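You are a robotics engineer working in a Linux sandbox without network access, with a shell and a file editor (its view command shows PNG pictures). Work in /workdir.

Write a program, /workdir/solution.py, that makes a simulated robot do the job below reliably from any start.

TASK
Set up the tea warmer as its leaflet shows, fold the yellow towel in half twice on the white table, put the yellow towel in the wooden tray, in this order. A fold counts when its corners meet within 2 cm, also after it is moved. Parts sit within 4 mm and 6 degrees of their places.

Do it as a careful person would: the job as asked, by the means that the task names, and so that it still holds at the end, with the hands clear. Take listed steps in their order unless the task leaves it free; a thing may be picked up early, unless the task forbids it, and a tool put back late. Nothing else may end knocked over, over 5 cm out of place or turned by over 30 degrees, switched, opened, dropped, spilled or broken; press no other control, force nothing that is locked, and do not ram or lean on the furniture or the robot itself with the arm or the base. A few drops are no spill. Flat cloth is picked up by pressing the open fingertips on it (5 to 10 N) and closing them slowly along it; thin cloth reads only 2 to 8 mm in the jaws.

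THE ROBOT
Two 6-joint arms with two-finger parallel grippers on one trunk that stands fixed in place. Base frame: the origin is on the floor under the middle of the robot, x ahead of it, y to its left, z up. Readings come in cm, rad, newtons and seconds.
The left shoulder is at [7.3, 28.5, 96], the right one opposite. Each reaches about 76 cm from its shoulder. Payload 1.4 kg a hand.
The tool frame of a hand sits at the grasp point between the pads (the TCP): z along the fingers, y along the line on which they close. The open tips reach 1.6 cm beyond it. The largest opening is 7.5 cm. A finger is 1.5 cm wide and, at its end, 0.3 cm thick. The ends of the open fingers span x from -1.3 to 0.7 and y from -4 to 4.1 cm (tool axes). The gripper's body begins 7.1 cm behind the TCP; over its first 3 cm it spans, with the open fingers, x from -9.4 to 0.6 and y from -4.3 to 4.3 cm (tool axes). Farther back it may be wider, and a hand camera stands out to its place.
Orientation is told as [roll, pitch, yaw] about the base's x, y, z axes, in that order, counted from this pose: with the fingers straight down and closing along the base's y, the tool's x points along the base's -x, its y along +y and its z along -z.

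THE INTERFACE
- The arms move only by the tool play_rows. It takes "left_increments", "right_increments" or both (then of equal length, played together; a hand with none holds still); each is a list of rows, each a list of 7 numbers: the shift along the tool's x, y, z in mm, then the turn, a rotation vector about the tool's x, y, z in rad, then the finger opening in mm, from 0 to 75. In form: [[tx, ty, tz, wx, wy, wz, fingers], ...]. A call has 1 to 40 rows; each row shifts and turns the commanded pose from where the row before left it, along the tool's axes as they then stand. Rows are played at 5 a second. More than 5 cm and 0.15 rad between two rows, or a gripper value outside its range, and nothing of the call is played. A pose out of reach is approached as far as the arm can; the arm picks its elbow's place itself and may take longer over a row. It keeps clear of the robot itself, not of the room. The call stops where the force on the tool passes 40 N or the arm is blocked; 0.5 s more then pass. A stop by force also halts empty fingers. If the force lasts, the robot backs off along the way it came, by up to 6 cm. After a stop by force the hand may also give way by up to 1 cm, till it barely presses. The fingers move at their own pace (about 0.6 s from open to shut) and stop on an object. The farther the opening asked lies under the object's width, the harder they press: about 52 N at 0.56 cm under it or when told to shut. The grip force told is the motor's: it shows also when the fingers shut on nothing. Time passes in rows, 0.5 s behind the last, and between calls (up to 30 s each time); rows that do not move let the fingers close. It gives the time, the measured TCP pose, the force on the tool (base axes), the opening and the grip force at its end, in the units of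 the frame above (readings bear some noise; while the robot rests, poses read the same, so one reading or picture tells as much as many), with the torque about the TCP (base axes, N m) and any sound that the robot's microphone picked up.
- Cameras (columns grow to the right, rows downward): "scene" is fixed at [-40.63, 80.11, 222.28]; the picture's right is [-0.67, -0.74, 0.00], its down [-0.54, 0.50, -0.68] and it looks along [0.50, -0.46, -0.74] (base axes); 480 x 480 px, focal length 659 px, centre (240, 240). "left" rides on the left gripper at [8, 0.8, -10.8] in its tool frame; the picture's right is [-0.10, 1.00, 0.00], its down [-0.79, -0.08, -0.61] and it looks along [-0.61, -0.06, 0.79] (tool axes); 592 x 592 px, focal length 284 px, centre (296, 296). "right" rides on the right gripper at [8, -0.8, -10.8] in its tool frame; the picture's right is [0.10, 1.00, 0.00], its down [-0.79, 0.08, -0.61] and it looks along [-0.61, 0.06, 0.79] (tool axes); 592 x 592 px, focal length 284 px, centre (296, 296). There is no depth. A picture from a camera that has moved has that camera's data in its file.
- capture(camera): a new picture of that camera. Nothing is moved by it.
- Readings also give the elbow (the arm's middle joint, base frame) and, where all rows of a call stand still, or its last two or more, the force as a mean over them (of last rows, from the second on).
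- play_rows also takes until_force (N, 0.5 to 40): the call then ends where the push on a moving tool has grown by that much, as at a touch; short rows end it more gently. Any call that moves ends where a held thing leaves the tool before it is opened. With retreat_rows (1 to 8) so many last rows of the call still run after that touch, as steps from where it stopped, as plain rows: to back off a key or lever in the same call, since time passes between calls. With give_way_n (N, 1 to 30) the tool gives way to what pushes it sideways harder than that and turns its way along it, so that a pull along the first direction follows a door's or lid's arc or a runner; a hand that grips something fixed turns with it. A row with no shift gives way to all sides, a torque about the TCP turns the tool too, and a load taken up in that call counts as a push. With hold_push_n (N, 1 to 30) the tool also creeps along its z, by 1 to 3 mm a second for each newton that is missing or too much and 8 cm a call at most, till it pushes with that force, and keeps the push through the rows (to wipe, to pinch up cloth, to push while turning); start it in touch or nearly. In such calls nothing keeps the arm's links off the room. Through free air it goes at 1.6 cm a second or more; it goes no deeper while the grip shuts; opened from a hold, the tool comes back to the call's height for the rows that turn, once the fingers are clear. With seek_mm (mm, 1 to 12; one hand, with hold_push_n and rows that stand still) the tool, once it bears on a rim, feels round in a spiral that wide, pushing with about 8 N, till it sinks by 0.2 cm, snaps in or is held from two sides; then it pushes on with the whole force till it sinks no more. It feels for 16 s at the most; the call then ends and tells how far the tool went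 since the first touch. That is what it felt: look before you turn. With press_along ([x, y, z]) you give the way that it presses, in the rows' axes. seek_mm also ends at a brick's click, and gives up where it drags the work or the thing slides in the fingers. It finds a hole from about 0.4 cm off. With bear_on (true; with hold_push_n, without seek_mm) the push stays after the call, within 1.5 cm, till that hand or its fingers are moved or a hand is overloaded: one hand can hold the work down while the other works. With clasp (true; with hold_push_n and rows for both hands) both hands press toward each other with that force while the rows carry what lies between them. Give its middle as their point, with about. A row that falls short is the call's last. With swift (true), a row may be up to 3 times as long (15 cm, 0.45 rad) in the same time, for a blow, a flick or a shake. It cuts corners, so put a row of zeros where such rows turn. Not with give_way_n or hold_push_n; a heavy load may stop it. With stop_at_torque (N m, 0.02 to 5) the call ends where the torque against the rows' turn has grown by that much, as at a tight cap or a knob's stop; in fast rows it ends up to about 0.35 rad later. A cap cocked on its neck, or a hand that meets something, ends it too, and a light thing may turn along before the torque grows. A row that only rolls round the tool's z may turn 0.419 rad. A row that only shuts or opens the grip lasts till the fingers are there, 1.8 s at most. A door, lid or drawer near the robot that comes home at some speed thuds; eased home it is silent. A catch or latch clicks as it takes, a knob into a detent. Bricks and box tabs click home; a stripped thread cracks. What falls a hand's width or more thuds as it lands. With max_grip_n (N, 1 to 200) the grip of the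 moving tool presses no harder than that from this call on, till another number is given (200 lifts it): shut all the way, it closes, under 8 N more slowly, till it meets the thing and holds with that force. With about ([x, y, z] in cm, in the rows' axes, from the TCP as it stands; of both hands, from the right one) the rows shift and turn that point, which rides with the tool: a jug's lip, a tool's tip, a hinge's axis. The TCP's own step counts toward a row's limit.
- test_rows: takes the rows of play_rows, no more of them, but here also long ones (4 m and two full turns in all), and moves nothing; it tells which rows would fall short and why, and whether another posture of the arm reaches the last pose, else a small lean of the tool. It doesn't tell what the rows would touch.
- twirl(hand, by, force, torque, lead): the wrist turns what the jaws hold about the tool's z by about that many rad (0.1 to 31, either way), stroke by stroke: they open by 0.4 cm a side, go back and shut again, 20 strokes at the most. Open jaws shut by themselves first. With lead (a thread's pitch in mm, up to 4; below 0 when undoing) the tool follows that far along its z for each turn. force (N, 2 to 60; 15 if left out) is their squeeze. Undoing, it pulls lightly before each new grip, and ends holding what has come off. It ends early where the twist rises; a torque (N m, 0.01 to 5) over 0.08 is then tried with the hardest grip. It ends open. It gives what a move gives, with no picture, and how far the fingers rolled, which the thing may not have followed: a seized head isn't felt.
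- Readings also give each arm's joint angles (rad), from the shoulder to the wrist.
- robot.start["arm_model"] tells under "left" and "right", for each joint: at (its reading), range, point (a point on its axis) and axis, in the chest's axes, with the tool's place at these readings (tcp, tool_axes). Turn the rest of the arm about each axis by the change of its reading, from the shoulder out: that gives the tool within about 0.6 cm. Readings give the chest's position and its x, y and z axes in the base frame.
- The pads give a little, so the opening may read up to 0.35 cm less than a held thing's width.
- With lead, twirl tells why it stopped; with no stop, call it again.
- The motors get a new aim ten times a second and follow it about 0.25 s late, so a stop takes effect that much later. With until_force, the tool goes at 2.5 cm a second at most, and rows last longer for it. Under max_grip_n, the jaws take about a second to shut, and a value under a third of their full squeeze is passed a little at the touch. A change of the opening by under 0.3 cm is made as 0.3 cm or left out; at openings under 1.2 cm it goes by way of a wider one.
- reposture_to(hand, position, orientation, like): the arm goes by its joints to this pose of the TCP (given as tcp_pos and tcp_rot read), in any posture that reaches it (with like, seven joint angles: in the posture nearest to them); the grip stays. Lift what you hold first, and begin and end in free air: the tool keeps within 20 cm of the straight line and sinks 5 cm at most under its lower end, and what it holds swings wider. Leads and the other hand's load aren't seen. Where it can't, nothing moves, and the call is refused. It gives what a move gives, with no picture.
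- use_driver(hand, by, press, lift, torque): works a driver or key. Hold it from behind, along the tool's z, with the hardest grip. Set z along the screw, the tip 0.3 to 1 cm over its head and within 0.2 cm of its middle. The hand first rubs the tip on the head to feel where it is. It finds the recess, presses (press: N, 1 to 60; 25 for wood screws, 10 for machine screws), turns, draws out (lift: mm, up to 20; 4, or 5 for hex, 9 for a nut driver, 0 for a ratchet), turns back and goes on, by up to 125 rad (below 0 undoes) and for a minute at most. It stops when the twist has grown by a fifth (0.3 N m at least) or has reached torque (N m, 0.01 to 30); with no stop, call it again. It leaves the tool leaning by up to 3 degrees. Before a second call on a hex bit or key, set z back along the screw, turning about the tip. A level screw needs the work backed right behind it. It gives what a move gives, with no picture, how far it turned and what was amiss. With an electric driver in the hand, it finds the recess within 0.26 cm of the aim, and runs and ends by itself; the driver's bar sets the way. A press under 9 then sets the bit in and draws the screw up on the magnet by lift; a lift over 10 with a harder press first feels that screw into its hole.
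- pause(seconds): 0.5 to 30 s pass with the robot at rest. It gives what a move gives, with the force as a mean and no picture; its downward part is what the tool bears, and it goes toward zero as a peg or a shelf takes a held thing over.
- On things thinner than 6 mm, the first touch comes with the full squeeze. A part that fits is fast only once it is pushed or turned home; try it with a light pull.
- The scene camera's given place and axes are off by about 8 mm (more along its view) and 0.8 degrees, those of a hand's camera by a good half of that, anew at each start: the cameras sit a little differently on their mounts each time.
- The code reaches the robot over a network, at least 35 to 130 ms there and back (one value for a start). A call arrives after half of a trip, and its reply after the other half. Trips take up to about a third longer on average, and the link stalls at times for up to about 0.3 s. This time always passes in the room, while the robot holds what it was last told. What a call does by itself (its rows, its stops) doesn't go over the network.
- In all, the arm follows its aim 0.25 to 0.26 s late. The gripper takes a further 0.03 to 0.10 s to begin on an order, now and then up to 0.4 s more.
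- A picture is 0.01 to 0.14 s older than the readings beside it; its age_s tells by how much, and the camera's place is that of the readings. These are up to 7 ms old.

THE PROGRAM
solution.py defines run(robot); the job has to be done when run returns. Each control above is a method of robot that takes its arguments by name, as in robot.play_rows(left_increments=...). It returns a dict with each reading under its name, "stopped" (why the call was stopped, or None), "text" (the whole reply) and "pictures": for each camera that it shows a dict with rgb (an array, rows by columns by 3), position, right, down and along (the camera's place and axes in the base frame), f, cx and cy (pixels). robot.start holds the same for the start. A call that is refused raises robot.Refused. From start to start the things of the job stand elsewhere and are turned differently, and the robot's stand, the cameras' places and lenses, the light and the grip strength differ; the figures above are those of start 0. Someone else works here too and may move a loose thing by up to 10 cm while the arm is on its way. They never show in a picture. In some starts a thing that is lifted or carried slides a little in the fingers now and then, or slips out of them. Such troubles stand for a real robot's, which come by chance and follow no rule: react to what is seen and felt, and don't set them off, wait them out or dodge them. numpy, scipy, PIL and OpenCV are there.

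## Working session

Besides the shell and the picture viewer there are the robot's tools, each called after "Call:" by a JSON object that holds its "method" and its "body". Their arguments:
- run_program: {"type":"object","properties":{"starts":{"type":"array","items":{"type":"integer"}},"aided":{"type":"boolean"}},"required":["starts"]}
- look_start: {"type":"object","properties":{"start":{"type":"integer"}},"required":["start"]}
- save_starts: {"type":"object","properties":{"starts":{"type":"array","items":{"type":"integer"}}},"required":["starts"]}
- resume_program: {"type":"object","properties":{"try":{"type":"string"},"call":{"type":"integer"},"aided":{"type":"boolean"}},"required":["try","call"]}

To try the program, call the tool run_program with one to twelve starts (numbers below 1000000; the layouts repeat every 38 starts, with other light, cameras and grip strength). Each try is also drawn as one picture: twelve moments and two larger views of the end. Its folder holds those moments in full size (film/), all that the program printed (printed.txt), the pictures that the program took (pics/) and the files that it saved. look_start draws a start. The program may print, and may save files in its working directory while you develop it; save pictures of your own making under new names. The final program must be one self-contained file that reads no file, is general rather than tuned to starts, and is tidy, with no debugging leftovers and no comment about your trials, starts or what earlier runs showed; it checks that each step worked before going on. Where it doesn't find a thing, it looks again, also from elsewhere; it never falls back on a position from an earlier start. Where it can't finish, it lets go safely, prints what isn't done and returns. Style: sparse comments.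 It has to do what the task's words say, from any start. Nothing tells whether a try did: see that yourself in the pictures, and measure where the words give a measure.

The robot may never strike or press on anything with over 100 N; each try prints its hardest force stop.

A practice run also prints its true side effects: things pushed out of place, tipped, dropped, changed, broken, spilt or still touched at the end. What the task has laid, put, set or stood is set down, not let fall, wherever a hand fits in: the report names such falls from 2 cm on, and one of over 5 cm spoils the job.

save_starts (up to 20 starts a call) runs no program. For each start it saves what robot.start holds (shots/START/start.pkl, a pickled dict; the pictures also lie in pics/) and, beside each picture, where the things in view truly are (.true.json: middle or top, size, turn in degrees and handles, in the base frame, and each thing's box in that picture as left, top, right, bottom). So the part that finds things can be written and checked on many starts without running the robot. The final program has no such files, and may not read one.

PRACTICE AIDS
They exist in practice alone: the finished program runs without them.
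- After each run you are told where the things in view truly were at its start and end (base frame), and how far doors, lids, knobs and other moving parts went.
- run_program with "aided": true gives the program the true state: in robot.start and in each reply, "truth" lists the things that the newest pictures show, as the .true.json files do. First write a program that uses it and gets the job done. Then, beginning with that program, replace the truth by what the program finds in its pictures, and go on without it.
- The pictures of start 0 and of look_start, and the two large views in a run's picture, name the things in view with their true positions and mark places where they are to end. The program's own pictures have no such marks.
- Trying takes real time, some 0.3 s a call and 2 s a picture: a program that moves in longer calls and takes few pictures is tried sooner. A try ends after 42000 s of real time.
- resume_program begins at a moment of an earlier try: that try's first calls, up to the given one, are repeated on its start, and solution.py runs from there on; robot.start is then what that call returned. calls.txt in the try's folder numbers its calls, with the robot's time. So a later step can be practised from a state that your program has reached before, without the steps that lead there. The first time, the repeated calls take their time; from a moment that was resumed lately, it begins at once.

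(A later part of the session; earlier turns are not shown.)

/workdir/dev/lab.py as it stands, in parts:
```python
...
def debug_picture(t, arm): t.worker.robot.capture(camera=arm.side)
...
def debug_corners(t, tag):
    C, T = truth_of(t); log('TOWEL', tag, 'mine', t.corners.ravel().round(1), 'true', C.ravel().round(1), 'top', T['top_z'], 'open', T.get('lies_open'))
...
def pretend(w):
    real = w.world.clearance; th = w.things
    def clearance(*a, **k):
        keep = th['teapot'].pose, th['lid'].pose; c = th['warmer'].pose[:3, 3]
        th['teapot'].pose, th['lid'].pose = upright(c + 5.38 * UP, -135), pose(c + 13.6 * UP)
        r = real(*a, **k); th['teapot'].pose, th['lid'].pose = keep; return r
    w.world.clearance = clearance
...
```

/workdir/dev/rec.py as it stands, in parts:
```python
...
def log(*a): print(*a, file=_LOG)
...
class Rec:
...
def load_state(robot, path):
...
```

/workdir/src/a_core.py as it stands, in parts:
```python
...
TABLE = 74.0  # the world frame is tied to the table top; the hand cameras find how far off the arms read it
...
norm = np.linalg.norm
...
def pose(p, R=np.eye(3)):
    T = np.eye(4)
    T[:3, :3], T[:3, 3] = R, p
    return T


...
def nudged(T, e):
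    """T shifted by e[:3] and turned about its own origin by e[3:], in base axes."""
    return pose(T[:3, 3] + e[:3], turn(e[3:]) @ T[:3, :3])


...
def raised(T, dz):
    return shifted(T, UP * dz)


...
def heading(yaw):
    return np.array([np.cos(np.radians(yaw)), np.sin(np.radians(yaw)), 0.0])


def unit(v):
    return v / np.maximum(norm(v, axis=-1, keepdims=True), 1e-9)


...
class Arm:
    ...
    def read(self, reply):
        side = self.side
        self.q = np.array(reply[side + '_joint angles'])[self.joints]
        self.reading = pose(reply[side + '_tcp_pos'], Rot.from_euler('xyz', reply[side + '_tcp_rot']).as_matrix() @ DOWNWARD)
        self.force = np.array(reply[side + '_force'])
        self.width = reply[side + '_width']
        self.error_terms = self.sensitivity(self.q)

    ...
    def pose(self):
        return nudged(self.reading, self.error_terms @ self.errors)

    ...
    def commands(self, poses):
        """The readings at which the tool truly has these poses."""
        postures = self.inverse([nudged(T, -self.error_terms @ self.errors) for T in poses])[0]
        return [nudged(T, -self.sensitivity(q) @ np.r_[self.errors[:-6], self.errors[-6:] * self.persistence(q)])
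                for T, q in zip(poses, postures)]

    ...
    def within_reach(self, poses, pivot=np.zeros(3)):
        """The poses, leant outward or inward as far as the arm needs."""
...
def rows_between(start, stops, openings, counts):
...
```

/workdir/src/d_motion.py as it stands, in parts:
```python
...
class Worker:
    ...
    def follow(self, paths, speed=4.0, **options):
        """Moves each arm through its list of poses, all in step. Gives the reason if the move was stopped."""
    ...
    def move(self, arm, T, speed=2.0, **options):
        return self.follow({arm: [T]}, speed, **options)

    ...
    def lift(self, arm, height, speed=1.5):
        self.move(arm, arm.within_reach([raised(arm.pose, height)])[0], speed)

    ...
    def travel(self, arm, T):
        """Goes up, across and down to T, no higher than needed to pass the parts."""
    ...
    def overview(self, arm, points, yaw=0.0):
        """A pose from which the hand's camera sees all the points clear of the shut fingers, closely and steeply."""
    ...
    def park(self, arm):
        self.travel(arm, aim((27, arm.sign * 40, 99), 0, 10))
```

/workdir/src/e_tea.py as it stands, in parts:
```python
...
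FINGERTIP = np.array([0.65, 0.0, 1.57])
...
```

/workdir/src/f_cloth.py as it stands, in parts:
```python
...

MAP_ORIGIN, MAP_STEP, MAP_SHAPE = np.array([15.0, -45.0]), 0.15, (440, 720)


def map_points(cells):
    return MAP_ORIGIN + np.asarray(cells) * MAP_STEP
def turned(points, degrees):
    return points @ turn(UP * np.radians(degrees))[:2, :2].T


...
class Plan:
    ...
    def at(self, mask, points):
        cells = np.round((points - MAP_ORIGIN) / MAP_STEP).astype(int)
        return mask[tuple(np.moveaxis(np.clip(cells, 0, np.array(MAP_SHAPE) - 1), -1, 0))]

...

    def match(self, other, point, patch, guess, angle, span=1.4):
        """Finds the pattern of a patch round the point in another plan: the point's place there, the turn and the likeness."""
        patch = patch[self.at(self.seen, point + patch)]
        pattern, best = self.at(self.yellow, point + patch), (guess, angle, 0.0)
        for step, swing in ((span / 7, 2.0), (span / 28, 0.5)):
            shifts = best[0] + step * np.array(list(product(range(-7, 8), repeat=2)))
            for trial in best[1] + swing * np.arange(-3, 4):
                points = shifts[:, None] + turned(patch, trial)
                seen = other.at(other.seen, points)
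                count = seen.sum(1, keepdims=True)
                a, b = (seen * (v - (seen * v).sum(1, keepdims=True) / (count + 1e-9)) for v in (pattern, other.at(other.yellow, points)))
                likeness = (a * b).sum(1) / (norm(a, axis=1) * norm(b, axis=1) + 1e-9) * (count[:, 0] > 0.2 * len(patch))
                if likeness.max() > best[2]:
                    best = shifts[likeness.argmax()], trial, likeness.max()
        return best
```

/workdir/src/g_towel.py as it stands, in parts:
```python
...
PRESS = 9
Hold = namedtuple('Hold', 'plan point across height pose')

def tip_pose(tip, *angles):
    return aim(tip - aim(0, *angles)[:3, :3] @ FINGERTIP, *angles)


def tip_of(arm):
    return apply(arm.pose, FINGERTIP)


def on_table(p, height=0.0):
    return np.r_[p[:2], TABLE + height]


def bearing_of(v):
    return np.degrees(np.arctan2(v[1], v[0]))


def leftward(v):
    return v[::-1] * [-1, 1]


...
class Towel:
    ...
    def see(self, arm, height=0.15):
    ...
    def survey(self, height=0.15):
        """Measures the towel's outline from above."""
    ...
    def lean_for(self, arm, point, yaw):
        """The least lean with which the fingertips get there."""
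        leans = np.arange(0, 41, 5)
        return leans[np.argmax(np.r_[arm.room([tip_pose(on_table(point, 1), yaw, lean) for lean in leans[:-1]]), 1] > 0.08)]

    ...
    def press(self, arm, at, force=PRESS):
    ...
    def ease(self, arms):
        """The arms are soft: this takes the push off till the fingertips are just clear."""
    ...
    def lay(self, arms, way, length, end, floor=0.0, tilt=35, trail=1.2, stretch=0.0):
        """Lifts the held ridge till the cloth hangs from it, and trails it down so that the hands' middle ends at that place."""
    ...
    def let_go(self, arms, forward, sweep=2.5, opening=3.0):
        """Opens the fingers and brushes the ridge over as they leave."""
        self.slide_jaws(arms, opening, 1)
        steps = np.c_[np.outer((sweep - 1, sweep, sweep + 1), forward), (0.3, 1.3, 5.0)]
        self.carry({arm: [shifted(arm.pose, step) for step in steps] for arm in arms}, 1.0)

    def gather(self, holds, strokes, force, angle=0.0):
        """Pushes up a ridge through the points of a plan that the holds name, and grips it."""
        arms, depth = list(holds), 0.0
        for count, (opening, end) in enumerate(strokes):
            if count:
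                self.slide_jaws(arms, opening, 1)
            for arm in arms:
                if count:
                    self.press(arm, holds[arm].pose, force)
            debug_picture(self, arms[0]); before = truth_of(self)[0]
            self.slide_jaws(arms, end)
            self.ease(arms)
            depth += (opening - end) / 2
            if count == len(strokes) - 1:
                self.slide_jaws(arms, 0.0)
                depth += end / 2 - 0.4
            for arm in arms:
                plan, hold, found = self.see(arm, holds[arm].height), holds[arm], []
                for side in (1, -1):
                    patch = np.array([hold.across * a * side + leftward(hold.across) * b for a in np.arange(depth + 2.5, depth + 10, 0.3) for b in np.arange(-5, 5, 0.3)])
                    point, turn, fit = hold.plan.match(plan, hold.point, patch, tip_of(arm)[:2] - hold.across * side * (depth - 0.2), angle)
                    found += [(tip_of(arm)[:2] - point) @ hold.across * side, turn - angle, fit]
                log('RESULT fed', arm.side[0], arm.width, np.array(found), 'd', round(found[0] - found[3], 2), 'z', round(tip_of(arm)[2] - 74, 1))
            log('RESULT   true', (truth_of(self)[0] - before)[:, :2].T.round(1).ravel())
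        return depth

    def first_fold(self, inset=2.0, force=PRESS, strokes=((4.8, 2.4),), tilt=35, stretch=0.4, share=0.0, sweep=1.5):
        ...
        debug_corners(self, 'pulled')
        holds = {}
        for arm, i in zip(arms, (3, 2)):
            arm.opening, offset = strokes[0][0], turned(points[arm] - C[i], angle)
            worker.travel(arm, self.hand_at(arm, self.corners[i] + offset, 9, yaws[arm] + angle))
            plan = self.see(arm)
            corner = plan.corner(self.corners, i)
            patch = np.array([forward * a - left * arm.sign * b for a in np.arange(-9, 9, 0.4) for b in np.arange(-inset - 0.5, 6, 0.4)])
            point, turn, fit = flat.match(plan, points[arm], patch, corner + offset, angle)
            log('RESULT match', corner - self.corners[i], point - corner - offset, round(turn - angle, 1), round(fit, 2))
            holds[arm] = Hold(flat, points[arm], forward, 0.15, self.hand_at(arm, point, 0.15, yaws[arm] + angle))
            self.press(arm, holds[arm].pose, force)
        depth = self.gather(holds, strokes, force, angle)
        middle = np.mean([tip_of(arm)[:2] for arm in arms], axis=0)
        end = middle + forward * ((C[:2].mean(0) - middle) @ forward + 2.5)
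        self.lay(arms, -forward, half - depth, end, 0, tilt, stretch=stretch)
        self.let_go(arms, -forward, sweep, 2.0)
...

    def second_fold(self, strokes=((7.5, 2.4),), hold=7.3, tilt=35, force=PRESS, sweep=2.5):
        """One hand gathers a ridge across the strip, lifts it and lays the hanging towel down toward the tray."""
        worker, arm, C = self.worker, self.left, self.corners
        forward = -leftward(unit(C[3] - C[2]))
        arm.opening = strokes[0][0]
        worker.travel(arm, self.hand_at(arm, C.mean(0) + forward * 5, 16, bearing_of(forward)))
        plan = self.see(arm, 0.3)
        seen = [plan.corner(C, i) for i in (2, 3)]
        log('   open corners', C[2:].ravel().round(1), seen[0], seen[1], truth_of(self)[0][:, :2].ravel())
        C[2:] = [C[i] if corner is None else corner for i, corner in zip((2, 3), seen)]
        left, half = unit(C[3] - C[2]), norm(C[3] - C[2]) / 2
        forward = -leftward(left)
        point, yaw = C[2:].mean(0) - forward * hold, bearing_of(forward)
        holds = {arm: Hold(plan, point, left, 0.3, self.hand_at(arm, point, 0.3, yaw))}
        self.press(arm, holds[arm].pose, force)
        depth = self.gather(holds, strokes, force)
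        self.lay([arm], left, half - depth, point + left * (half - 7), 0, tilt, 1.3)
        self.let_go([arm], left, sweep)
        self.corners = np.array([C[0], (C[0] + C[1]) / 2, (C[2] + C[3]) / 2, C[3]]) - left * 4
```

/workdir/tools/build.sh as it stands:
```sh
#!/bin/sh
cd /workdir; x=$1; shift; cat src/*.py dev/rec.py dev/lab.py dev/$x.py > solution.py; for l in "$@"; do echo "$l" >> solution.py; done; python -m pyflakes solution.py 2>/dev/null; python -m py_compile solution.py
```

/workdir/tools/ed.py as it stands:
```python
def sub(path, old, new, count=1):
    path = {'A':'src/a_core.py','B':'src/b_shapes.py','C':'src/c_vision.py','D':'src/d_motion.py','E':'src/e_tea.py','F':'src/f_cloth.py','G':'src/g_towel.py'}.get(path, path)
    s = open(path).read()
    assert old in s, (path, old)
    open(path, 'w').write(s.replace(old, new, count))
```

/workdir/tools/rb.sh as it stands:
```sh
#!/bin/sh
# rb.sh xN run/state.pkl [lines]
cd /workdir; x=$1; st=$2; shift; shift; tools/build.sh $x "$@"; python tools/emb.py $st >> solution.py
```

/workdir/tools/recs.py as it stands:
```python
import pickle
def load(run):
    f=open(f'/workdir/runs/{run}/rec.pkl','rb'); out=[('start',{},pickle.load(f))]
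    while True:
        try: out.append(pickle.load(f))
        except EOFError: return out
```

```bash
cd /workdir && cat dev/x12.py; cat tools/emb.py; sed -n '/def clearance/,/^    def /p' src/c_vision.py; grep -n "HAND\b\|HAND_" src/*.py | head; sed -n 1,60p src/e_tea.py | grep -n FINGERTIP
```

```text
def corners_now(t, arm):
    debug_picture(t, arm); return truth_of(t)[0]
def gather(t, arm, p, opening, force, yaw=0, lean=0, roll=0, rate=3, to=0.0, z=.3):
    w = t.worker; arm.opening = opening
    at = tip_pose(on_table(p, z), yaw, lean, roll)
    w.travel(arm, raised(at, 5)); t.see(arm); C0 = truth_of(t)[0]
    w.move(arm, raised(at, 2.2), 2.5); w.settle(arm, raised(at, 1.0), 0.15, 0.4, 3)
    w.jaws(arm, *[opening] * 7, hold_push_n=force, press_along=(-arm.pose[2, :3]).tolist()); z = tip_of(arm)[2]; r = np.degrees(arm.pose[2, 1]); F = arm.force[2]
    ws = [*np.linspace(opening, to, int(rate * (opening - to)))[1:], to, to, to]
    for _ in range(3):
        s = w.jaws(arm, *ws, max_grip_n=200)
        if not s: break
        log('RESULT stop', s[:60], arm.width); ws = [*np.linspace(arm.width, to, int(3 * arm.width) + 2)[1:], to, to, to]
    C1 = corners_now(t, arm)
    log('RESULT gather', w.robot.n, (opening, force, lean), 'z', round(z - 74, 1), 'roll', round(r, 1), 'F', F, arm.force[2], 'w', arm.width, 'moved', (C1 - C0)[:, :2].ravel().round(1))
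    w.move(arm, raised(arm.pose, force / 4.5), 1.0)
def release(t, arm, opening):
    w = t.worker; w.move(arm, raised(arm.pose, .5), 1.0); w.jaws(arm, *np.linspace(1, opening, 5)); w.lift(arm, 5)
def hang(t, arm, way, yaw, h=21, tilt=35, reach=18):
    w = t.worker; start = tip_of(arm)[:2]; axis = np.cross(UP, np.r_[way, 0])
    def hand(d, z, tilt=0):
        return nudged(tip_pose(on_table(start + way * d, z), yaw, 0) @ pose(FINGERTIP), np.r_[0, 0, 0, axis * np.radians(tilt)]) @ pose(-FINGERTIP)
    def go(*path, speed=1.5):
        s = w.follow({arm: arm.within_reach([hand(*p) for p in path], FINGERTIP)}, speed); debug_picture(t, arm); debug_picture(t, w.right)
        log('RESULT at', (tip_of(arm) - on_table(start)).round(1), arm.width, s or '', (truth_of(t)[0] - on_table(start)).ravel().round(1))
    go((0, 8)); go((0, h))
    go((-2, 16), (1, 13), (6, 10, tilt / 2), speed=1.0); go((12, 5, tilt), (reach - 2, 1.5, tilt), speed=1.0)
    t.let_go([arm], way, 2.5, 3)
    w.travel(arm, w.overview(arm, np.insert(t.corners, 2, TABLE, axis=1))); debug_picture(t, arm); result(t, 'fold2')
def watch(t):
    w = t.worker; m = t.corners.mean(0); w.right.opening = 0.0
    w.travel(w.right, aim((m[0] - 2, m[1] - 27, 101), 70, 45))
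def run(robot):
    robot = Rec(robot)
    try:
        w = load_state(robot, STATE); pretend(w); t = Towel(w); C = t.corners = w.corners; L = w.left
        m = C.mean(0); fw = unit(C[2] + C[3] - C[0] - C[1]); left = fw[::-1] * [-1, 1]; yaw = bearing_of(fw); half = (C[2] - m) @ fw
        exec(V)
    except Exception:
        log(traceback.format_exc()); print(traceback.format_exc()[-100:])
import sys,zlib,base64
print('STATE=%r'%base64.b64encode(zlib.compress(open('/workdir/runs/'+sys.argv[1].removeprefix('runs/'),'rb').read())).decode())
    def clearance(self, poses, opening, skip=(), held=None, fingers=COARSE_FINGER):
        """For each pose of a hand, how far it and what it holds stay from the parts."""
        clouds = [both_fingers(fingers, opening), HAND_BODY] + ([apply(held.pose, held.tree.data[::5])] if held else [])
        slack = np.concatenate([np.full(len(cloud), s) for cloud, s in zip(clouds, (0.1, 0.6, 0.2))])
        T = np.array(poses)
        X = np.vstack(clouds) @ T[:, :3, :3].transpose(0, 2, 1) + T[:, None, :3, 3]
        room = np.where(slack > 0.5, X[..., 2] - TABLE - 1, 3.0)
        for thing in self.known():
            if thing.holder is None and thing not in skip:
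                Y = apply(inv(thing.pose), X)
                near = (Y[..., 2] < thing.height + 3) & (norm(Y[..., :2], axis=2) < thing.radius + 3)
                distance = thing.tree.query(Y[near], distance_upper_bound=3.6)[0]
                room[near] = np.minimum(room[near], distance - np.broadcast_to(slack, near.shape)[near])
        return room.min(1)

    def snapshot(self):
src/b_shapes.py:176:HAND_BODY = np.vstack([block((-9.4, -4.6, -10.5), (0.6, 4.6, -7.1), 1.2), block((0.6, -2.6, -14.5), (10.6, 2.6, -9.0), 1.2)])
src/c_vision.py:5:HAND = 15  # label of the fingers in a rendering; parts are numbered from 1
src/c_vision.py:182:        clouds = [both_fingers(fingers, opening), HAND_BODY] + ([apply(held.pose, held.tree.data[::5])] if held else [])
src/c_vision.py:215:        return render(view, clouds + [(HAND, apply(arm.pose, both_fingers(FINGER, arm.width)))])
src/c_vision.py:219:        colours = np.array(['table'] + [thing.colour for thing in self.things.values()] + ['hand'] * HAND)
src/c_vision.py:220:        near_hand = cv2.dilate((labels == HAND).astype(np.uint8), np.ones((3, 3)))
21:FINGERTIP = np.array([0.65, 0.0, 1.57])
28:    return aim(tip - aim(0, yaw, lean)[:3, :3] @ FINGERTIP, yaw, lean)
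```

```bash
cd /workdir && cat > dev/x15.py <<'EOF'
def facing(t, middle, gap_, lean, z, phi=0):
    left = heading(90 + phi)[:2]
    return {a: tip_pose(on_table(middle + left * a.sign * gap_ / 2, z), phi - 90 * a.sign, lean) for a in t.worker.arms}
def probe(t, P):
    rows = {a.side + '_increments': rows_between(a.reading, a.commands([T]), [4.8], [1]) for a, T in P.items()}
    return t.worker.robot.test_rows(**rows)['text']
def run(robot):
    robot = Rec(robot)
    try:
        w = load_state(robot, STATE); pretend(w); t = Towel(w); C = t.corners = w.corners; L, R = w.arms
        m = C.mean(0); fw = unit(C[2] + C[3] - C[0] - C[1]); left = leftward(fw); yaw = bearing_of(fw)
        exec(V, dict(globals(), **locals()))
    except Exception:
        log(traceback.format_exc()); print(traceback.format_exc()[-100:])
EOF
tools/rb.sh x15 041_start2/state1.pkl "V='''
mid=np.array([43.,4.])
w.follow({a:[raised(a.pose,8)] for a in w.arms})
w.follow({a:[T] for a,T in facing(t,mid,30,20,24).items()})
for lean in (10,20,30,35,40,45):
    for g in (24,20,17,14,11,8):
        s=probe(t,facing(t,mid,g,lean,22)); log('RESULT',lean,g,s[:260].replace(chr(10),' '))
for lean,g in ((35,16),(35,13),(35,11),(35,9),(28,11),(22,11)):
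    P=facing(t,mid,g,lean,22); s=w.follow({a:[T] for a,T in P.items()},1.5); log('RESULT real',lean,g,s,[gap(a.pose,T)[:3] for a,T in P.items()],L.force,R.force)
    debug_picture(t,L)
    if s: break
'''"
```

```text
(no output)
```

Call:
{"method": "resume_program", "body": {"try": "041_start2", "call": 78, "aided": true}}

```text
start 2: the program ran to its end; ended at 156 s after 50 calls; force stops 0; side effects: none; picture: runs/042_start2/film.png
truly, at the start (base frame, cm): green tea warmer middle [54.0, -24.5, 76.5], turned -45.0 degrees; tealight middle [42.3, -26.7, 74.8], turned -85.0 degrees; cross grate middle [37.0, -39.5, 74.6], turned -41.0 degrees; green teapot middle [51.7, -51.4, 78.4], turned -172.0 degrees; ginger piece middle [34.2, -28.8, 74.8], turned -87.0 degrees; steel infuser middle [51.6, -36.6, 77.0], turned -94.0 degrees; blooming tea ball middle [39.9, -19.5, 76.0], turned -99.0 degrees; green teapot lid middle [35.8, -56.7, 75.9], turned -76.0 degrees; yellow towel middle [51.5, 2.9, 74.1], its own corners [[35.4, 21.2, 74.2], [36.6, -15.0, 74.3], [66.7, -14.9, 74.1], [65.5, 21.4, 74.1]], 100% lying open; white table top [56.5, -8.0, 74.0], turned -90.0 degrees; towel tray top [52.9, 33.0, 74.5], turned -1.0 degrees; little dish middle [39.9, -19.5, 74.6], turned -99.0 degrees; gingerbread roof middle [31.5, -80.5, 75.2], turned 0.0 degrees; lower tree half middle [45.5, -76.1, 78.7], turned -90.0 degrees; gingerbread fence middle [40.5, -80.5, 76.9], turned -90.0 degrees; wooden tray middle [52.9, 33.0, 75.2], turned -1.0 degrees
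truly, at the end (base frame, cm): green tea warmer middle [54.0, -24.5, 76.5], turned -45.0 degrees; tealight middle [42.3, -26.7, 74.8], turned -85.0 degrees; green teapot middle [51.7, -51.4, 78.4], turned -172.0 degrees; ginger piece middle [34.2, -28.8, 74.8], turned -87.0 degrees; steel infuser middle [51.6, -36.6, 77.0], turned -94.0 degrees; blooming tea ball middle [39.9, -19.5, 76.0], turned -99.0 degrees; green teapot lid middle [35.8, -56.7, 75.9], turned -76.0 degrees; yellow towel middle [44.3, 1.6, 74.2], its own corners [[51.3, 20.4, 74.1], [51.3, -15.5, 74.1], [51.4, -16.5, 74.2], [51.2, 19.4, 74.3]], 54% lying open; white table top [56.5, -8.0, 74.0], turned -90.0 degrees; towel tray top [52.9, 33.0, 74.5], turned -1.0 degrees; little dish middle [39.9, -19.5, 74.6], turned -99.0 degrees; wooden tray middle [52.9, 33.0, 75.2], turned -1.0 degrees
```

```bash
cd /workdir && grep "RESULT\|Error" runs/042_start2/dev.txt | cut -c1-300 | awk '{ $1=""; print }' | cut -c1-230; python tools/pm.py 3 400 0,0,592,420 042_start2:80-140
```

```text
 10 24 every row is in reach
 10 20 every row is in reach
 10 17 left hand would fall short: row 1 (row 1: the arm would meet the other arm; short by 0.4 cm and 0.017 rad; another posture of the arm reaches the last pose)
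 10 14 left hand would fall short: row 1 (row 1: the arm would meet the other arm; short by 1.6 cm and 0.035 rad; another posture of the arm reaches the last pose) right hand would fall short: row 1 (row 1: joint 4 at its end (1 i
 10 11 left hand would fall short: row 1 (row 1: the arm would meet the other arm; short by 2.6 cm and 0.052 rad; another posture of the arm reaches the last pose) right hand would fall short: row 1 (row 1: joint 4 at its end (1 i
 10 8 left hand would fall short: row 1 (row 1: the arm would meet the other arm; short by 2.5 cm and 0.052 rad; another posture of the arm reaches the last pose) right hand would fall short: row 1 (row 1: joint 4 at its end (1 is
 20 24 every row is in reach
 20 20 every row is in reach
 20 17 every row is in reach
 20 14 every row is in reach
 20 11 every row is in reach
 20 8 left hand would fall short: row 1 (row 1: the arm would meet the other arm; short by 1.8 cm and 0.0 rad; another posture of the arm reaches the last pose) right hand would fall short: row 1 (row 1: the arm would meet the oth
 30 24 every row is in reach
 30 20 every row is in reach
 30 17 every row is in reach
 30 14 every row is in reach
 30 11 every row is in reach
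 30 8 every row is in reach
 35 24 every row is in reach
 35 20 every row is in reach
 35 17 every row is in reach
 35 14 every row is in reach
 35 11 every row is in reach
 35 8 every row is in reach
 40 24 every row is in reach
 40 20 every row is in reach
 40 17 every row is in reach
 40 14 every row is in reach
 40 11 every row is in reach
 40 8 every row is in reach
 45 24 every row is in reach
 45 20 every row is in reach
 45 17 every row is in reach
 45 14 every row is in reach
 45 11 every row is in reach
 45 8 every row is in reach
 real 35 16 None [array([ 0.06, -0.33, -0.15]), array([-0.04, -0.21, 0.45])] [1.9 0.3 0.3] [1.9 0.8 0.8]
 real 35 13 None [array([ 0.03, 0.13, -0.18]), array([-0.03, -0.06, -0.48])] [-1.3 0.3 -0.3] [2.4 0.7 1.1]
 real 35 11 None [array([-0.11, 0.03, 0.05]), array([ 0.21, -0. , 0.31])] [-2.5 -0.6 -1.4] [0.5 0.9 0.6]
 real 35 9 None [array([-0.01, -0.02, 0.11]), array([-0.05, 0.04, -0.15])] [-1.4 0.5 0. ] [-1. -1.6 -0.2]
 real 28 11 None [array([-0.09, -0.03, -0.04]), array([-0.13, 0.17, -0.05])] [-2.4 1.8 -0.5] [-3.7 -3.3 -2.3]
 real 22 11 None [array([-0.01, -1.39, 0.05]), array([-0.08, 1.68, 0.12])] [-0.5 6.4 -0.7] [-2.8 -6.8 -0.9]
```

```bash
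cd /workdir && cp src/g_towel.py dev/g_towel_041.txt && cp src/f_cloth.py dev/f_cloth_041.txt && python - <<'EOF'
import re
p='src/f_cloth.py'; s=open(p).read()
s=s[:s.index('    def match(')]+'''    def match(self, other, point, patch, guess, angle, stages):
        """Finds a patch round the point in another plan: the point's place there, the turn and the likeness."""
        patch = patch[self.at(self.seen, point + patch)]
        for layer, step, swing in stages:
            pattern, best = self.at(getattr(self, layer), point + patch), 0.0
            shifts = guess + step * np.array(list(product(range(-7, 8), repeat=2)))
            for trial in angle + swing * np.arange(-3, 4):
                points = shifts[:, None] + turned(patch, trial)
                seen = other.at(other.seen, points)
                count = seen.sum(1, keepdims=True)
                a, b = (seen * (v - (seen * v).sum(1, keepdims=True) / (count + 1e-9)) for v in (pattern, other.at(getattr(other, layer), points)))
                likeness = (a * b).sum(1) / (norm(a, axis=1) * norm(b, axis=1) + 1e-9) * (count[:, 0] > 0.2 * len(patch))
                if likeness.max() > best:
                    guess, angle, best = shifts[likeness.argmax()], trial, likeness.max()
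        return guess, angle, best
'''
s=s.replace("(440, 720)\n","(440, 720)\nBY_OUTLINE = (('cloth', 1.0, 6.0), ('cloth', 0.25, 1.5))\nBY_PATTERN = (('yellow', 0.2, 2.0), ('yellow', 0.05, 0.5))\n")
s+='''

def grid(xs, ys, step):
    return np.array(list(product(np.arange(*xs, step), np.arange(*ys, step))))
'''
open(p,'w').write(s)
p='src/g_towel.py'; s=open(p).read()
s=s.replace("(depth - 0.2), angle)","(depth - 0.2), angle, BY_PATTERN)").replace("corner + offset, angle)","corner + offset, angle, BY_PATTERN)")
s=s[:s.index('    def second_fold(')]+'''    def swivel(self, angle, shift, force=7):
        arm, point = self.left, self.corners.mean(0)
        arm.opening, yaw = 7.5, bearing_of(self.corners[2] - self.corners[1])
        lean = max(self.lean_for(arm, point + shift * s, yaw + angle * s) for s in (0, 0.5, 1))
        start = tip_pose(on_table(point, 0.3), yaw, lean)
        self.worker.travel(arm, raised(start, 4))
        self.press(arm, start, force)
        tip = arm.pose @ pose(FINGERTIP)
        self.worker.follow({arm: [nudged(tip, np.r_[shift, 0, 0, 0, np.radians(angle)] * s) @ pose(-FINGERTIP) for s in np.linspace(0.1, 1, 10)]}, 1.5)
        debug_picture(self, arm)
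        self.ease([arm])
        self.worker.lift(arm, 4)

    def locate(self, arm, sheet, middle, angle, height):
        plan = self.see(arm, height)
        plan.seen[:int((self.brink - MAP_ORIGIN[0]) / MAP_STEP)] = False
        middle, angle, fit = sheet.plan.match(plan, sheet.corners.mean(0), grid(*np.ptp(sheet.corners, axis=0)[:, None] * [-0.5, 0.5] + [-4, 4], 0.7), middle, angle, BY_OUTLINE)
        log('RESULT located', middle.round(1), round(angle, 1), round(fit, 2))
        return plan, middle, angle

    def turn_strip(self, angle=-90, pull=3.0):
        plan = self.survey(0.3)
        sheet, middle = Sheet(plan, self.corners), self.corners.mean(0)
        self.brink = self.corners[:2, 0].min() - 6
        shift = np.array([-pull, 0])
        self.swivel(angle, shift)
        self.left.opening = 0.0
        self.worker.travel(self.left, self.worker.overview(self.left, np.insert(turned(self.corners - middle, angle) + middle + shift, 2, TABLE, axis=1)))
        _, middle, angle = self.locate(self.left, sheet, middle + shift, angle, 0.3)
        debug_corners(self, 'turned')
        return sheet, middle, angle

    def second_fold(self, angle=-90, strokes=((4.8, 2.4),), insets=(2.0, 2.0), lean=32, tilt=35, force=PRESS, sweep=1.5, stretch=0.2):
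        worker, arms = self.worker, self.worker.arms
        sheet, middle, angle = self.turn_strip(angle)
        C = sheet.corners
        along, across = unit(C[3] + C[0] - C[1] - C[2]), C[2] + C[3] - C[0] - C[1]
        width, half = abs(across @ leftward(along)) / 2, norm(C[3] + C[0] - C[1] - C[2]) / 4
        along = along * np.sign(turned(along, angle)[0])
        holds = {}
        for arm, inset in zip(arms, insets):
            offset = leftward(along) * arm.sign * (width / 2 - inset)
            arm.opening, yaw = strokes[0][0], bearing_of(along) + angle - 90 * arm.sign
            worker.travel(arm, arm.within_reach([tip_pose(on_table(middle + turned(offset + leftward(along) * arm.sign * 3, angle), 9), yaw, lean - 15)], FINGERTIP)[0])
            plan, seen, turn = self.locate(arm, sheet, middle, angle, 0.3)
            patch = turned(grid((-9, 9), (-6, 6), 0.4), bearing_of(along))
            point, turn, fit = sheet.plan.match(plan, C.mean(0) + offset, patch, seen + turned(offset, turn), turn, BY_PATTERN)
            log('RESULT match', point - middle - turned(offset, angle), round(turn - angle, 1), round(fit, 2))
            holds[arm] = Hold(sheet.plan, C.mean(0) + offset, along, 0.3, tip_pose(on_table(point, 0.3), yaw, lean))
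            worker.move(arm, raised(holds[arm].pose, 5))
            self.press(arm, holds[arm].pose, force)
        depth = self.gather(holds, strokes, force, angle)
        forward, here = turned(along, angle), np.mean([tip_of(arm)[:2] for arm in arms], axis=0)
        end = here + forward * (self.brink + 2 - here[0]) / forward[0]
        self.lay(arms, -forward, half - depth, end, 0, tilt, stretch=stretch)
        self.let_go(arms, -forward, sweep, 2.0)
        self.corners = end + np.array([(0, 1), (0, -1), (1, -1), (1, 1)]) * [half, width / 2] @ np.array([forward, leftward(forward)])
        worker.park(self.right)
'''
s=s.replace("Hold = namedtuple","Sheet = namedtuple('Sheet', 'plan corners')\nHold = namedtuple")
s=s.replace("""                    patch = np.array([hold.across * a * side + leftward(hold.across) * b for a in np.arange(depth + 2.5, depth + 10, 0.3) for b in np.arange(-5, 5, 0.3)])
                    point, turn, fit = hold.plan.match(plan, hold.point, patch, tip_of(arm)[:2] - hold.across * side * (depth - 0.2), angle, BY_PATTERN)
                    found += [(tip_of(arm)[:2] - point) @ hold.across * side, turn - angle, fit]""","""                    patch, outward = turned(grid((depth + 2.5, depth + 10), (-5, 5), 0.3), bearing_of(hold.across * side)), turned(hold.across * side, angle)
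                    point, turn, fit = hold.plan.match(plan, hold.point, patch, tip_of(arm)[:2] - outward * (depth - 0.2), angle, BY_PATTERN)
                    found += [(tip_of(arm)[:2] - point) @ outward, turn - angle, fit]""")
open(p,'w').write(s)
EOF
tools/rb.sh x13 041_start2/state1.pkl "V=(None,dict())"
```

```text
(no output)
```

Call:
{"method": "resume_program", "body": {"try": "041_start2", "call": 78, "aided": true}}

```text
start 2: the program ran to its end; ended at 262 s after 67 calls; force stops 0; side effects: none; picture: runs/043_start2/film.png
truly, at the start (base frame, cm): green tea warmer middle [54.0, -24.5, 76.5], turned -45.0 degrees; tealight middle [42.3, -26.7, 74.8], turned -85.0 degrees; cross grate middle [37.0, -39.5, 74.6], turned -41.0 degrees; green teapot middle [51.7, -51.4, 78.4], turned -172.0 degrees; ginger piece middle [34.2, -28.8, 74.8], turned -87.0 degrees; steel infuser middle [51.6, -36.6, 77.0], turned -94.0 degrees; blooming tea ball middle [39.9, -19.5, 76.0], turned -99.0 degrees; green teapot lid middle [35.8, -56.7, 75.9], turned -76.0 degrees; yellow towel middle [51.5, 2.9, 74.1], its own corners [[35.4, 21.2, 74.2], [36.6, -15.0, 74.3], [66.7, -14.9, 74.1], [65.5, 21.4, 74.1]], 100% lying open; white table top [56.5, -8.0, 74.0], turned -90.0 degrees; towel tray top [52.9, 33.0, 74.5], turned -1.0 degrees; little dish middle [39.9, -19.5, 74.6], turned -99.0 degrees; gingerbread roof middle [31.5, -80.5, 75.2], turned 0.0 degrees; lower tree half middle [45.5, -76.1, 78.7], turned -90.0 degrees; gingerbread fence middle [40.5, -80.5, 76.9], turned -90.0 degrees; wooden tray middle [52.9, 33.0, 75.2], turned -1.0 degrees
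truly, at the end (base frame, cm): green tea warmer middle [54.0, -24.5, 76.5], turned -45.0 degrees; tealight middle [42.3, -26.7, 74.8], turned -85.0 degrees; cross grate middle [37.0, -39.5, 74.6], turned -41.0 degrees; green teapot middle [51.7, -51.4, 78.4], turned -172.0 degrees; ginger piece middle [34.2, -28.8, 74.8], turned -87.0 degrees; steel infuser middle [51.6, -36.6, 77.0], turned -94.0 degrees; blooming tea ball middle [39.9, -19.5, 76.0], turned -99.0 degrees; green teapot lid middle [35.8, -56.7, 75.9], turned -76.0 degrees; yellow towel middle [35.8, 2.6, 74.7], its own corners [[47.8, 4.7, 74.1], [46.5, 3.5, 74.2], [45.6, -0.9, 74.1], [46.8, 2.8, 74.4]], 28% lying open; white table top [56.5, -8.0, 74.0], turned -90.0 degrees; towel tray top [52.9, 33.0, 74.5], turned -1.0 degrees; little dish middle [39.9, -19.5, 74.6], turned -99.0 degrees
```

```bash
cd /workdir && grep "RESULT\|Error\|hang\|press\|TOWEL" runs/043_start2/dev.txt | grep -v "^  #" | cut -c1-200; python tools/pm.py 5 320 0,0,592,420 043_start2:80-150
```

```text
RESULT variant (None, {})
TOWEL survey mine [ 38.2  18.9  37.2 -17.5  51.9 -17.3  52.6  19.4] true [ 51.3  20.4  74.1  51.3 -15.5  74.1  51.4 -16.5  74.2  51.2  19.4  74.3] top 75.5 open 0.54
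   press left 88 [ 0.2 -0.1 -0.1] slope [-0.2 -0.4 -0.2] 5.9
RESULT located [35.2 -0.9] -67.5 0.54
TOWEL turned mine [ 38.2  18.9  37.2 -17.5  51.9 -17.3  52.6  19.4] true [ 59.   11.1  74.1  33.7 -14.2  74.1  32.9 -15.   74.1  58.2  10.2  74.3] top 75.5 open 0.5
RESULT located [40.7  2.1] -45.0 0.95
RESULT match [4.36 2.1 ] 22.5 0.87
   press left 109 [ 1.3 -1.5 -0.2] slope [0.9 0.2 0. ] 10.1
RESULT located [41.2  1.6] -45.0 0.9
RESULT match [7.94 3.85] 20.0 0.91
   press right 117 [0.2 0.2 1.1] slope [-0.] 8.4
RESULT fed l 0.27 [2.61 7.5  0.43 1.64 7.5  0.48] d 0.97 z 0.3
RESULT fed r 0.19 [1.38 7.5  0.51 1.45 7.5  0.85] d -0.07 z 0.4
RESULT   true [-1.7 -2.3 -1.  -2.  -1.   1.9  2.5 -1.2]
   hang 131 [51.3  5.6 20.2] [0.27, 0.19]  [-1.4  0.1  0.4 -1.8 -1.1  1.4  1.  -3.7  3.5  1.7 -1.7  3.9]
   hang 134 [33.5 -1.8  1.5] [0.27, 0.19]  [14.3  6.6  0.1 13.   5.4  0.2 12.2  1.   0.1 13.3  4.6  0.3]
   hang 138 [31.1 -2.4  6.1] [1.97, 2.0]  [16.7  7.1  0.1 15.4  5.9  0.2 14.5  1.5  0.1 15.7  5.2  0.4]
TOWEL rough mine [ 23.    9.3  27.  -10.4  49.1  -5.8  45.1  13.8] true [47.8  4.7 74.1 46.5  3.5 74.2 45.6 -0.9 74.1 46.8  2.8 74.4] top 77.4 open 0.28
RESULT fold2 # 145 0-3 [ 1.   1.9 -0.3] 1-2 [0.9 4.4 0.1] 0-1 [ 1.3  1.2 -0.1] 3-2 [1.2 3.7 0.3] max 6.0 top 77.4 open 0.28
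```

View /workdir/view/m.png

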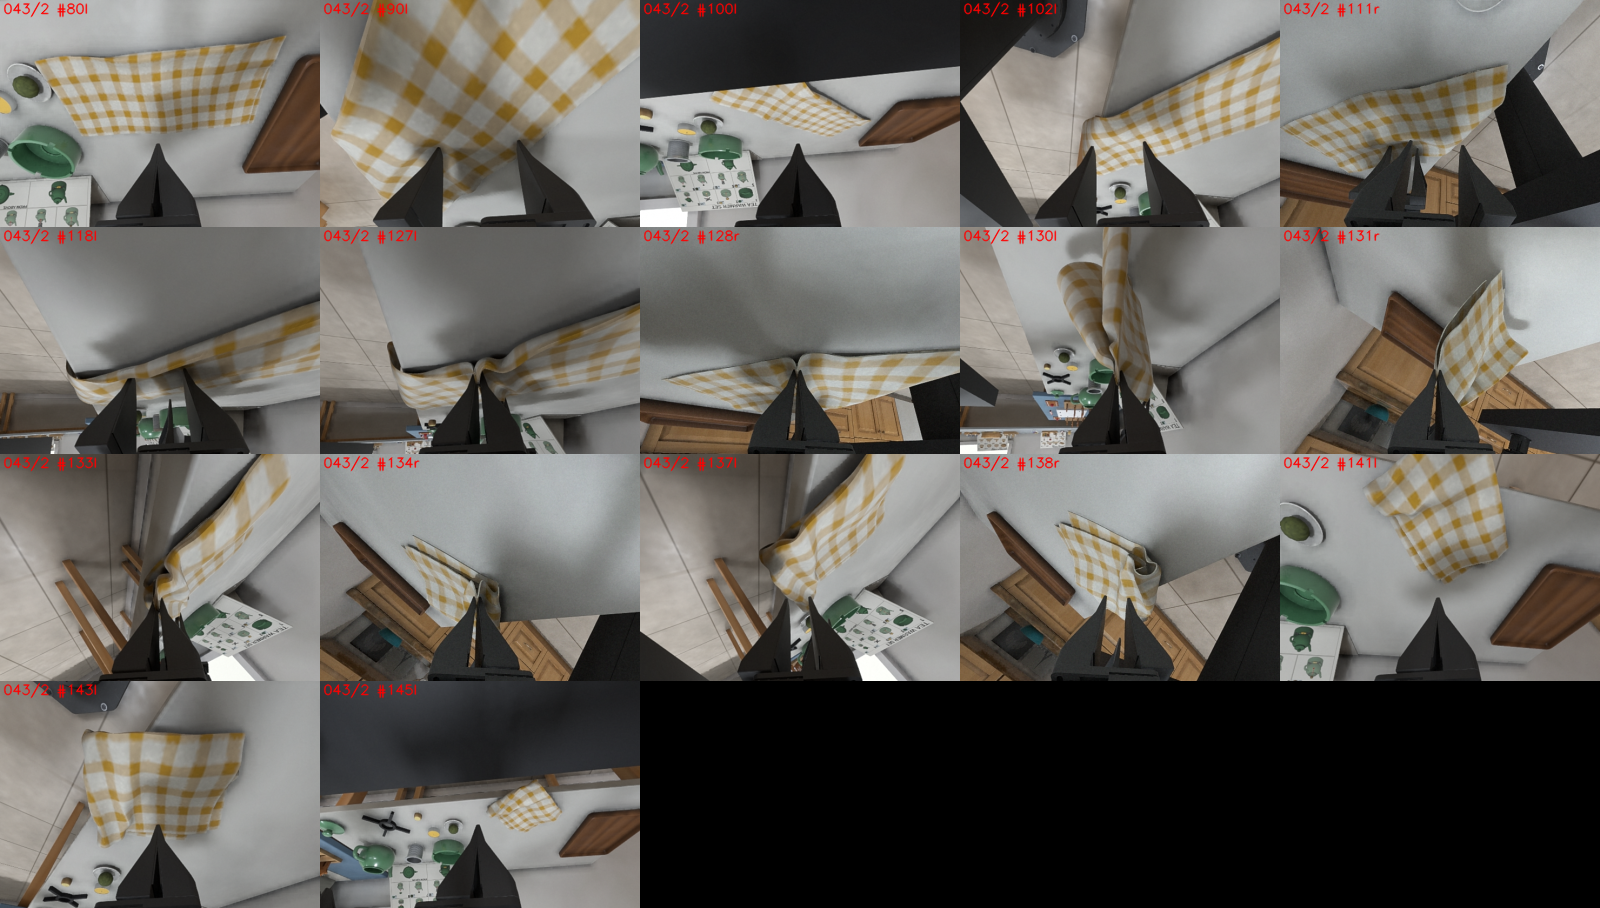

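```bash
cd /workdir && python - <<'EOF'
import json,glob,numpy as np
np.set_printoptions(precision=1,suppress=True,linewidth=200)
for s in range(38):
    T={}
    for f in glob.glob(f'shots/{s}/**/*.true.json',recursive=True):
        d=json.load(open(f)); d=d if isinstance(d,list) else d.get('things',d)
        for t in d: T[t['name']]=t
    c=np.array(T['yellow towel']['centre'][:2])
    if s==0: print(T['little dish'],T['wooden tray'])
    tr=T['wooden tray']; p=np.array(tr['centre'][:2])-c
    near=sorted((np.linalg.norm(np.array(t.get('centre',t.get('top'))[:2])-c-[-5,0]),n) for n,t in T.items() if n not in('yellow towel','white table','towel tray','wooden tray','green tea warmer','little dish','blooming tea ball'))[:2]
    d=np.array(T['little dish']['centre'][:2])-c
    print(s,c,'tray',p,round(tr['yaw']),'dish',d,'r from strip',round(np.linalg.norm(d-[-7.5,0]),1),[(round(a),n[:8]) for a,n in near])
EOF
```

```text
{'name': 'little dish', 'centre': [38.7, -25.1, 74.6], 'size': [6.0, 5.7, 1.1], 'yaw': -98.0, 'tilt': 0, 'foot_top_z': [74.0, 75.1], 'box': [68, 268, 120, 305]} {'name': 'wooden tray', 'centre': [52.2, 27.4, 75.2], 'size': [27.0, 21.0, 2.5], 'yaw': 0.0, 'tilt': 0, 'foot_top_z': [74.0, 76.5], 'box': [407, 210, 586, 358]}
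0 [51.5 -2.1] tray [ 0.7 29.5] 0 dish [-12.8 -23. ] r from strip 23.6 [(31, 'tealight'), (40, 'ginger p')]
1 [46.5  2.9] tray [-1.4 30.2] 3 dish [-15.9 -22. ] r from strip 23.5 [(26, 'ginger p'), (31, 'tealight')]
2 [51.5  2.9] tray [ 1.4 30.1] -1 dish [-11.6 -22.4] r from strip 22.8 [(30, 'tealight'), (34, 'ginger p')]Traceback (most recent call last):
  File "<stdin>", line 10, in <module>
KeyError: 'wooden tray'
```

```bash
cd /workdir && python - <<'EOF'
import json,glob,numpy as np
np.set_printoptions(precision=1,suppress=True,linewidth=200)
out=[]
for s in range(38):
    T={}
    for f in glob.glob(f'shots/{s}/**/*.true.json',recursive=True):
        d=json.load(open(f)); d=d if isinstance(d,list) else d.get('things',d)
        for t in d: T[t['name']]=t
    c=np.array(T['yellow towel']['centre'][:2])
    tr=T.get('wooden tray') or T.get('towel tray'); p=np.array(tr.get('centre',tr.get('top'))[:2])-c if tr else np.zeros(2)
    d=np.array(T['little dish']['centre'][:2])-c
    out.append(f"{s}: t{p[0]:.0f},{p[1]:.1f},{round(tr['yaw']) if tr else ''} d{d[0]:.0f},{d[1]:.1f}")
print(' | '.join(out))
EOF
```

```text
0: t1,29.5,0 d-13,-23.0 | 1: t-1,30.2,3 d-16,-22.0 | 2: t1,30.1,-1 d-12,-22.4 | 3: t2,30.8,-1 d-14,-23.6 | 4: t3,30.8,-1 d-13,-21.5 | 5: t0,30.5,-2 d-12,-23.9 | 6: t-5,30.2,3 d-14,-22.3 | 7: t-5,29.6,0 d-15,-22.8 | 8: t1,30.2,2 d-16,-25.5 | 9: t1,29.7,0 d-13,-22.2 | 10: t-2,30.7,-1 d-12,-21.9 | 11: t0,30.6,0 d-15,-23.6 | 12: t3,29.7,0 d-14,-22.5 | 13: t-1,29.5,0 d-13,-22.9 | 14: t0,30.6,0 d-13,-22.7 | 15: t-1,30.4,-2 d-15,-22.2 | 16: t-5,31.0,0 d-14,-22.9 | 17: t2,30.3,2 d-12,-23.1 | 18: t2,30.3,1 d-14,-23.6 | 19: t-1,30.4,2 d-16,-21.9 | 20: t-1,30.6,1 d-11,-21.6 | 21: t-1,29.4,-1 d-15,-23.8 | 22: t0,30.6,-1 d-15,-22.9 | 23: t0,30.6,0 d-14,-23.4 | 24: t2,30.0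,-2 d-13,-21.7 | 25: t-0,30.1,-3 d-16,-24.8 | 26: t3,30.7,0 d-15,-28.3 | 27: t-3,29.9,0 d-16,-23.2 | 28: t0,30.1,2 d-14,-22.5 | 29: t-1,30.0,3 d-12,-23.5 | 30: t0,30.6,0 d-15,-23.0 | 31: t0,30.6,0 d-16,-25.9 | 32: t-2,29.7,2 d-14,-23.2 | 33: t0,30.6,0 d-14,-22.9 | 34: t-2,30.8,1 d-11,-21.9 | 35: t0,30.6,0 d-14,-21.8 | 36: t-2,29.9,2 d-13,-23.0 | 37: t1,30.3,0 d-12,-22.2
```

```bash
cd /workdir && cat tools/dv.py dev/g5.py; cat tools/ed.py
```

```text
import sys,os; sys.path.insert(0,'/workdir/tools')
from common import *
import time
def log(*a): print(*a)
for _f in sorted(glob.glob('/workdir/src/*.py')): exec(compile(open(_f).read(),_f,'exec'))
NAMES={'green tea warmer':'warmer','tealight':'tealight','cross grate':'grate','green teapot':'teapot','ginger piece':'ginger','steel infuser':'infuser','blooming tea ball':'ball','green teapot lid':'lid','little dish':'dish'}
def true_poses(truth):
    out={}
    for t in truth:
        if t['name'] in NAMES:
            n=NAMES[t['name']]; T=pose([*t['centre'][:2],74.42 if n=='ball' else 74.],turn(UP*np.radians(t['yaw'])))
            if n=='teapot': T=T@pose([-.18,0,0])
            out[n]=T
    return out
def shot_truth(s):
    out={}
    for f in glob.glob(f'/workdir/shots/{s}/pics/*.true.json'):
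        for t in json.load(open(f))['things']: out[t['name']]=t
    return list(out.values())
def overlay(view,edges=None,s=1,rows=400):
    im=cv2.resize(view.rgb[:rows],None,fx=s,fy=s,interpolation=cv2.INTER_CUBIC)
    for th,E in (edges or view.edges).items():
        T=th.place; u,n,a=image_normals(view,apply(T,E[:,:3]),E[:,3:6]@T[:3,:3].T)
        e,b=edge_offsets(view.image,u,n,E[:,6:],np.full(len(E),3.)); ok=(b>.04)&(abs(e)<.6+1.5*np.hypot(.35,.025*norm(a,axis=1)))
        for q,k in zip(u,ok): cv2.circle(im,(int(q[0]*s),int(q[1]*s)),1,(0,0,255) if k else (255,0,0),-1)
    return im
exec(open('/workdir/tools/dv.py').read())
import pickle
class R: pass
r=R(); r.start=pickle.load(open('/workdir/shots/2/start.pkl','rb'))
w=Worker(r); th=w.things; t=Towel(w)
for tx,ty in [(41.5,-7.1),(41.5,7.9),(46.5,-7.1),(46.5,7.9),(51.5,-7.1),(51.5,2.9),(51.5,12.9),(56.5,-7.1),(56.5,-2.1),(56.5,12.9)]:
    c=np.array([tx+2.5,ty-27.4,74.]); th['warmer'].pose=pose(c)
    th['teapot'].pose, th['lid'].pose = upright(c + 5.38 * UP, -135), pose(c + 13.6 * UP)
    arms=w.arms; holds={a:np.array([tx,ty+a.sign*15.1]) for a in arms}; fw=np.array([1.,0])
    for pull in np.arange(0, 9.5, 0.5):
        poses = [t.hand_at(arm, holds[arm] - fw * pull, height, -90*arm.sign) for arm in arms for height in (0, 5)]
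        if w.world.clearance(poses, 7.5).min() > 1.3 and min(-T[2, 2] for T in poses) > 0.88: break
    out=[]
    for a,T in zip(arms,poses[::2]):
        start=T@pose(FINGERTIP); L=11.6; end=np.array([tx-14.5,holds[a][1]]); top=end+fw*1.2*L
        steps=[(start[:2,3],.6*L,0),(start[:2,3],L+4,0),(top,L+4,0)]+[(top-fw*1.2*L*np.sin(x),1.2+(L-.5)*np.cos(x),35*np.sin(x)) for x in np.radians((0,20,40,55,70,90))]
        P=a.within_reach([nudged(start,np.r_[on_table(p,h)-start[:3,3],np.cross(UP,[-1,0,0])*np.radians(tl)])@pose(-FINGERTIP) for p,h,tl in steps],FINGERTIP)
        out.append((round(np.degrees(np.arccos(-T[2,2]))),w.world.clearance(P,0).min().round(1),a.room(P).min().round(2),a.body_room(P).min().round(1),round(np.degrees(np.arccos(-P[3][2,2]))),round(np.degrees(np.arccos(-P[-1][2,2])))))
    print(tx,ty,pull,w.world.clearance(poses, 7.5).min().round(1),np.array(out).ravel())
def sub(path, old, new, count=1):
    path = {'A':'src/a_core.py','B':'src/b_shapes.py','C':'src/c_vision.py','D':'src/d_motion.py','E':'src/e_tea.py','F':'src/f_cloth.py','G':'src/g_towel.py'}.get(path, path)
    s = open(path).read()
    assert old in s, (path, old)
    open(path, 'w').write(s.replace(old, new, count))
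```

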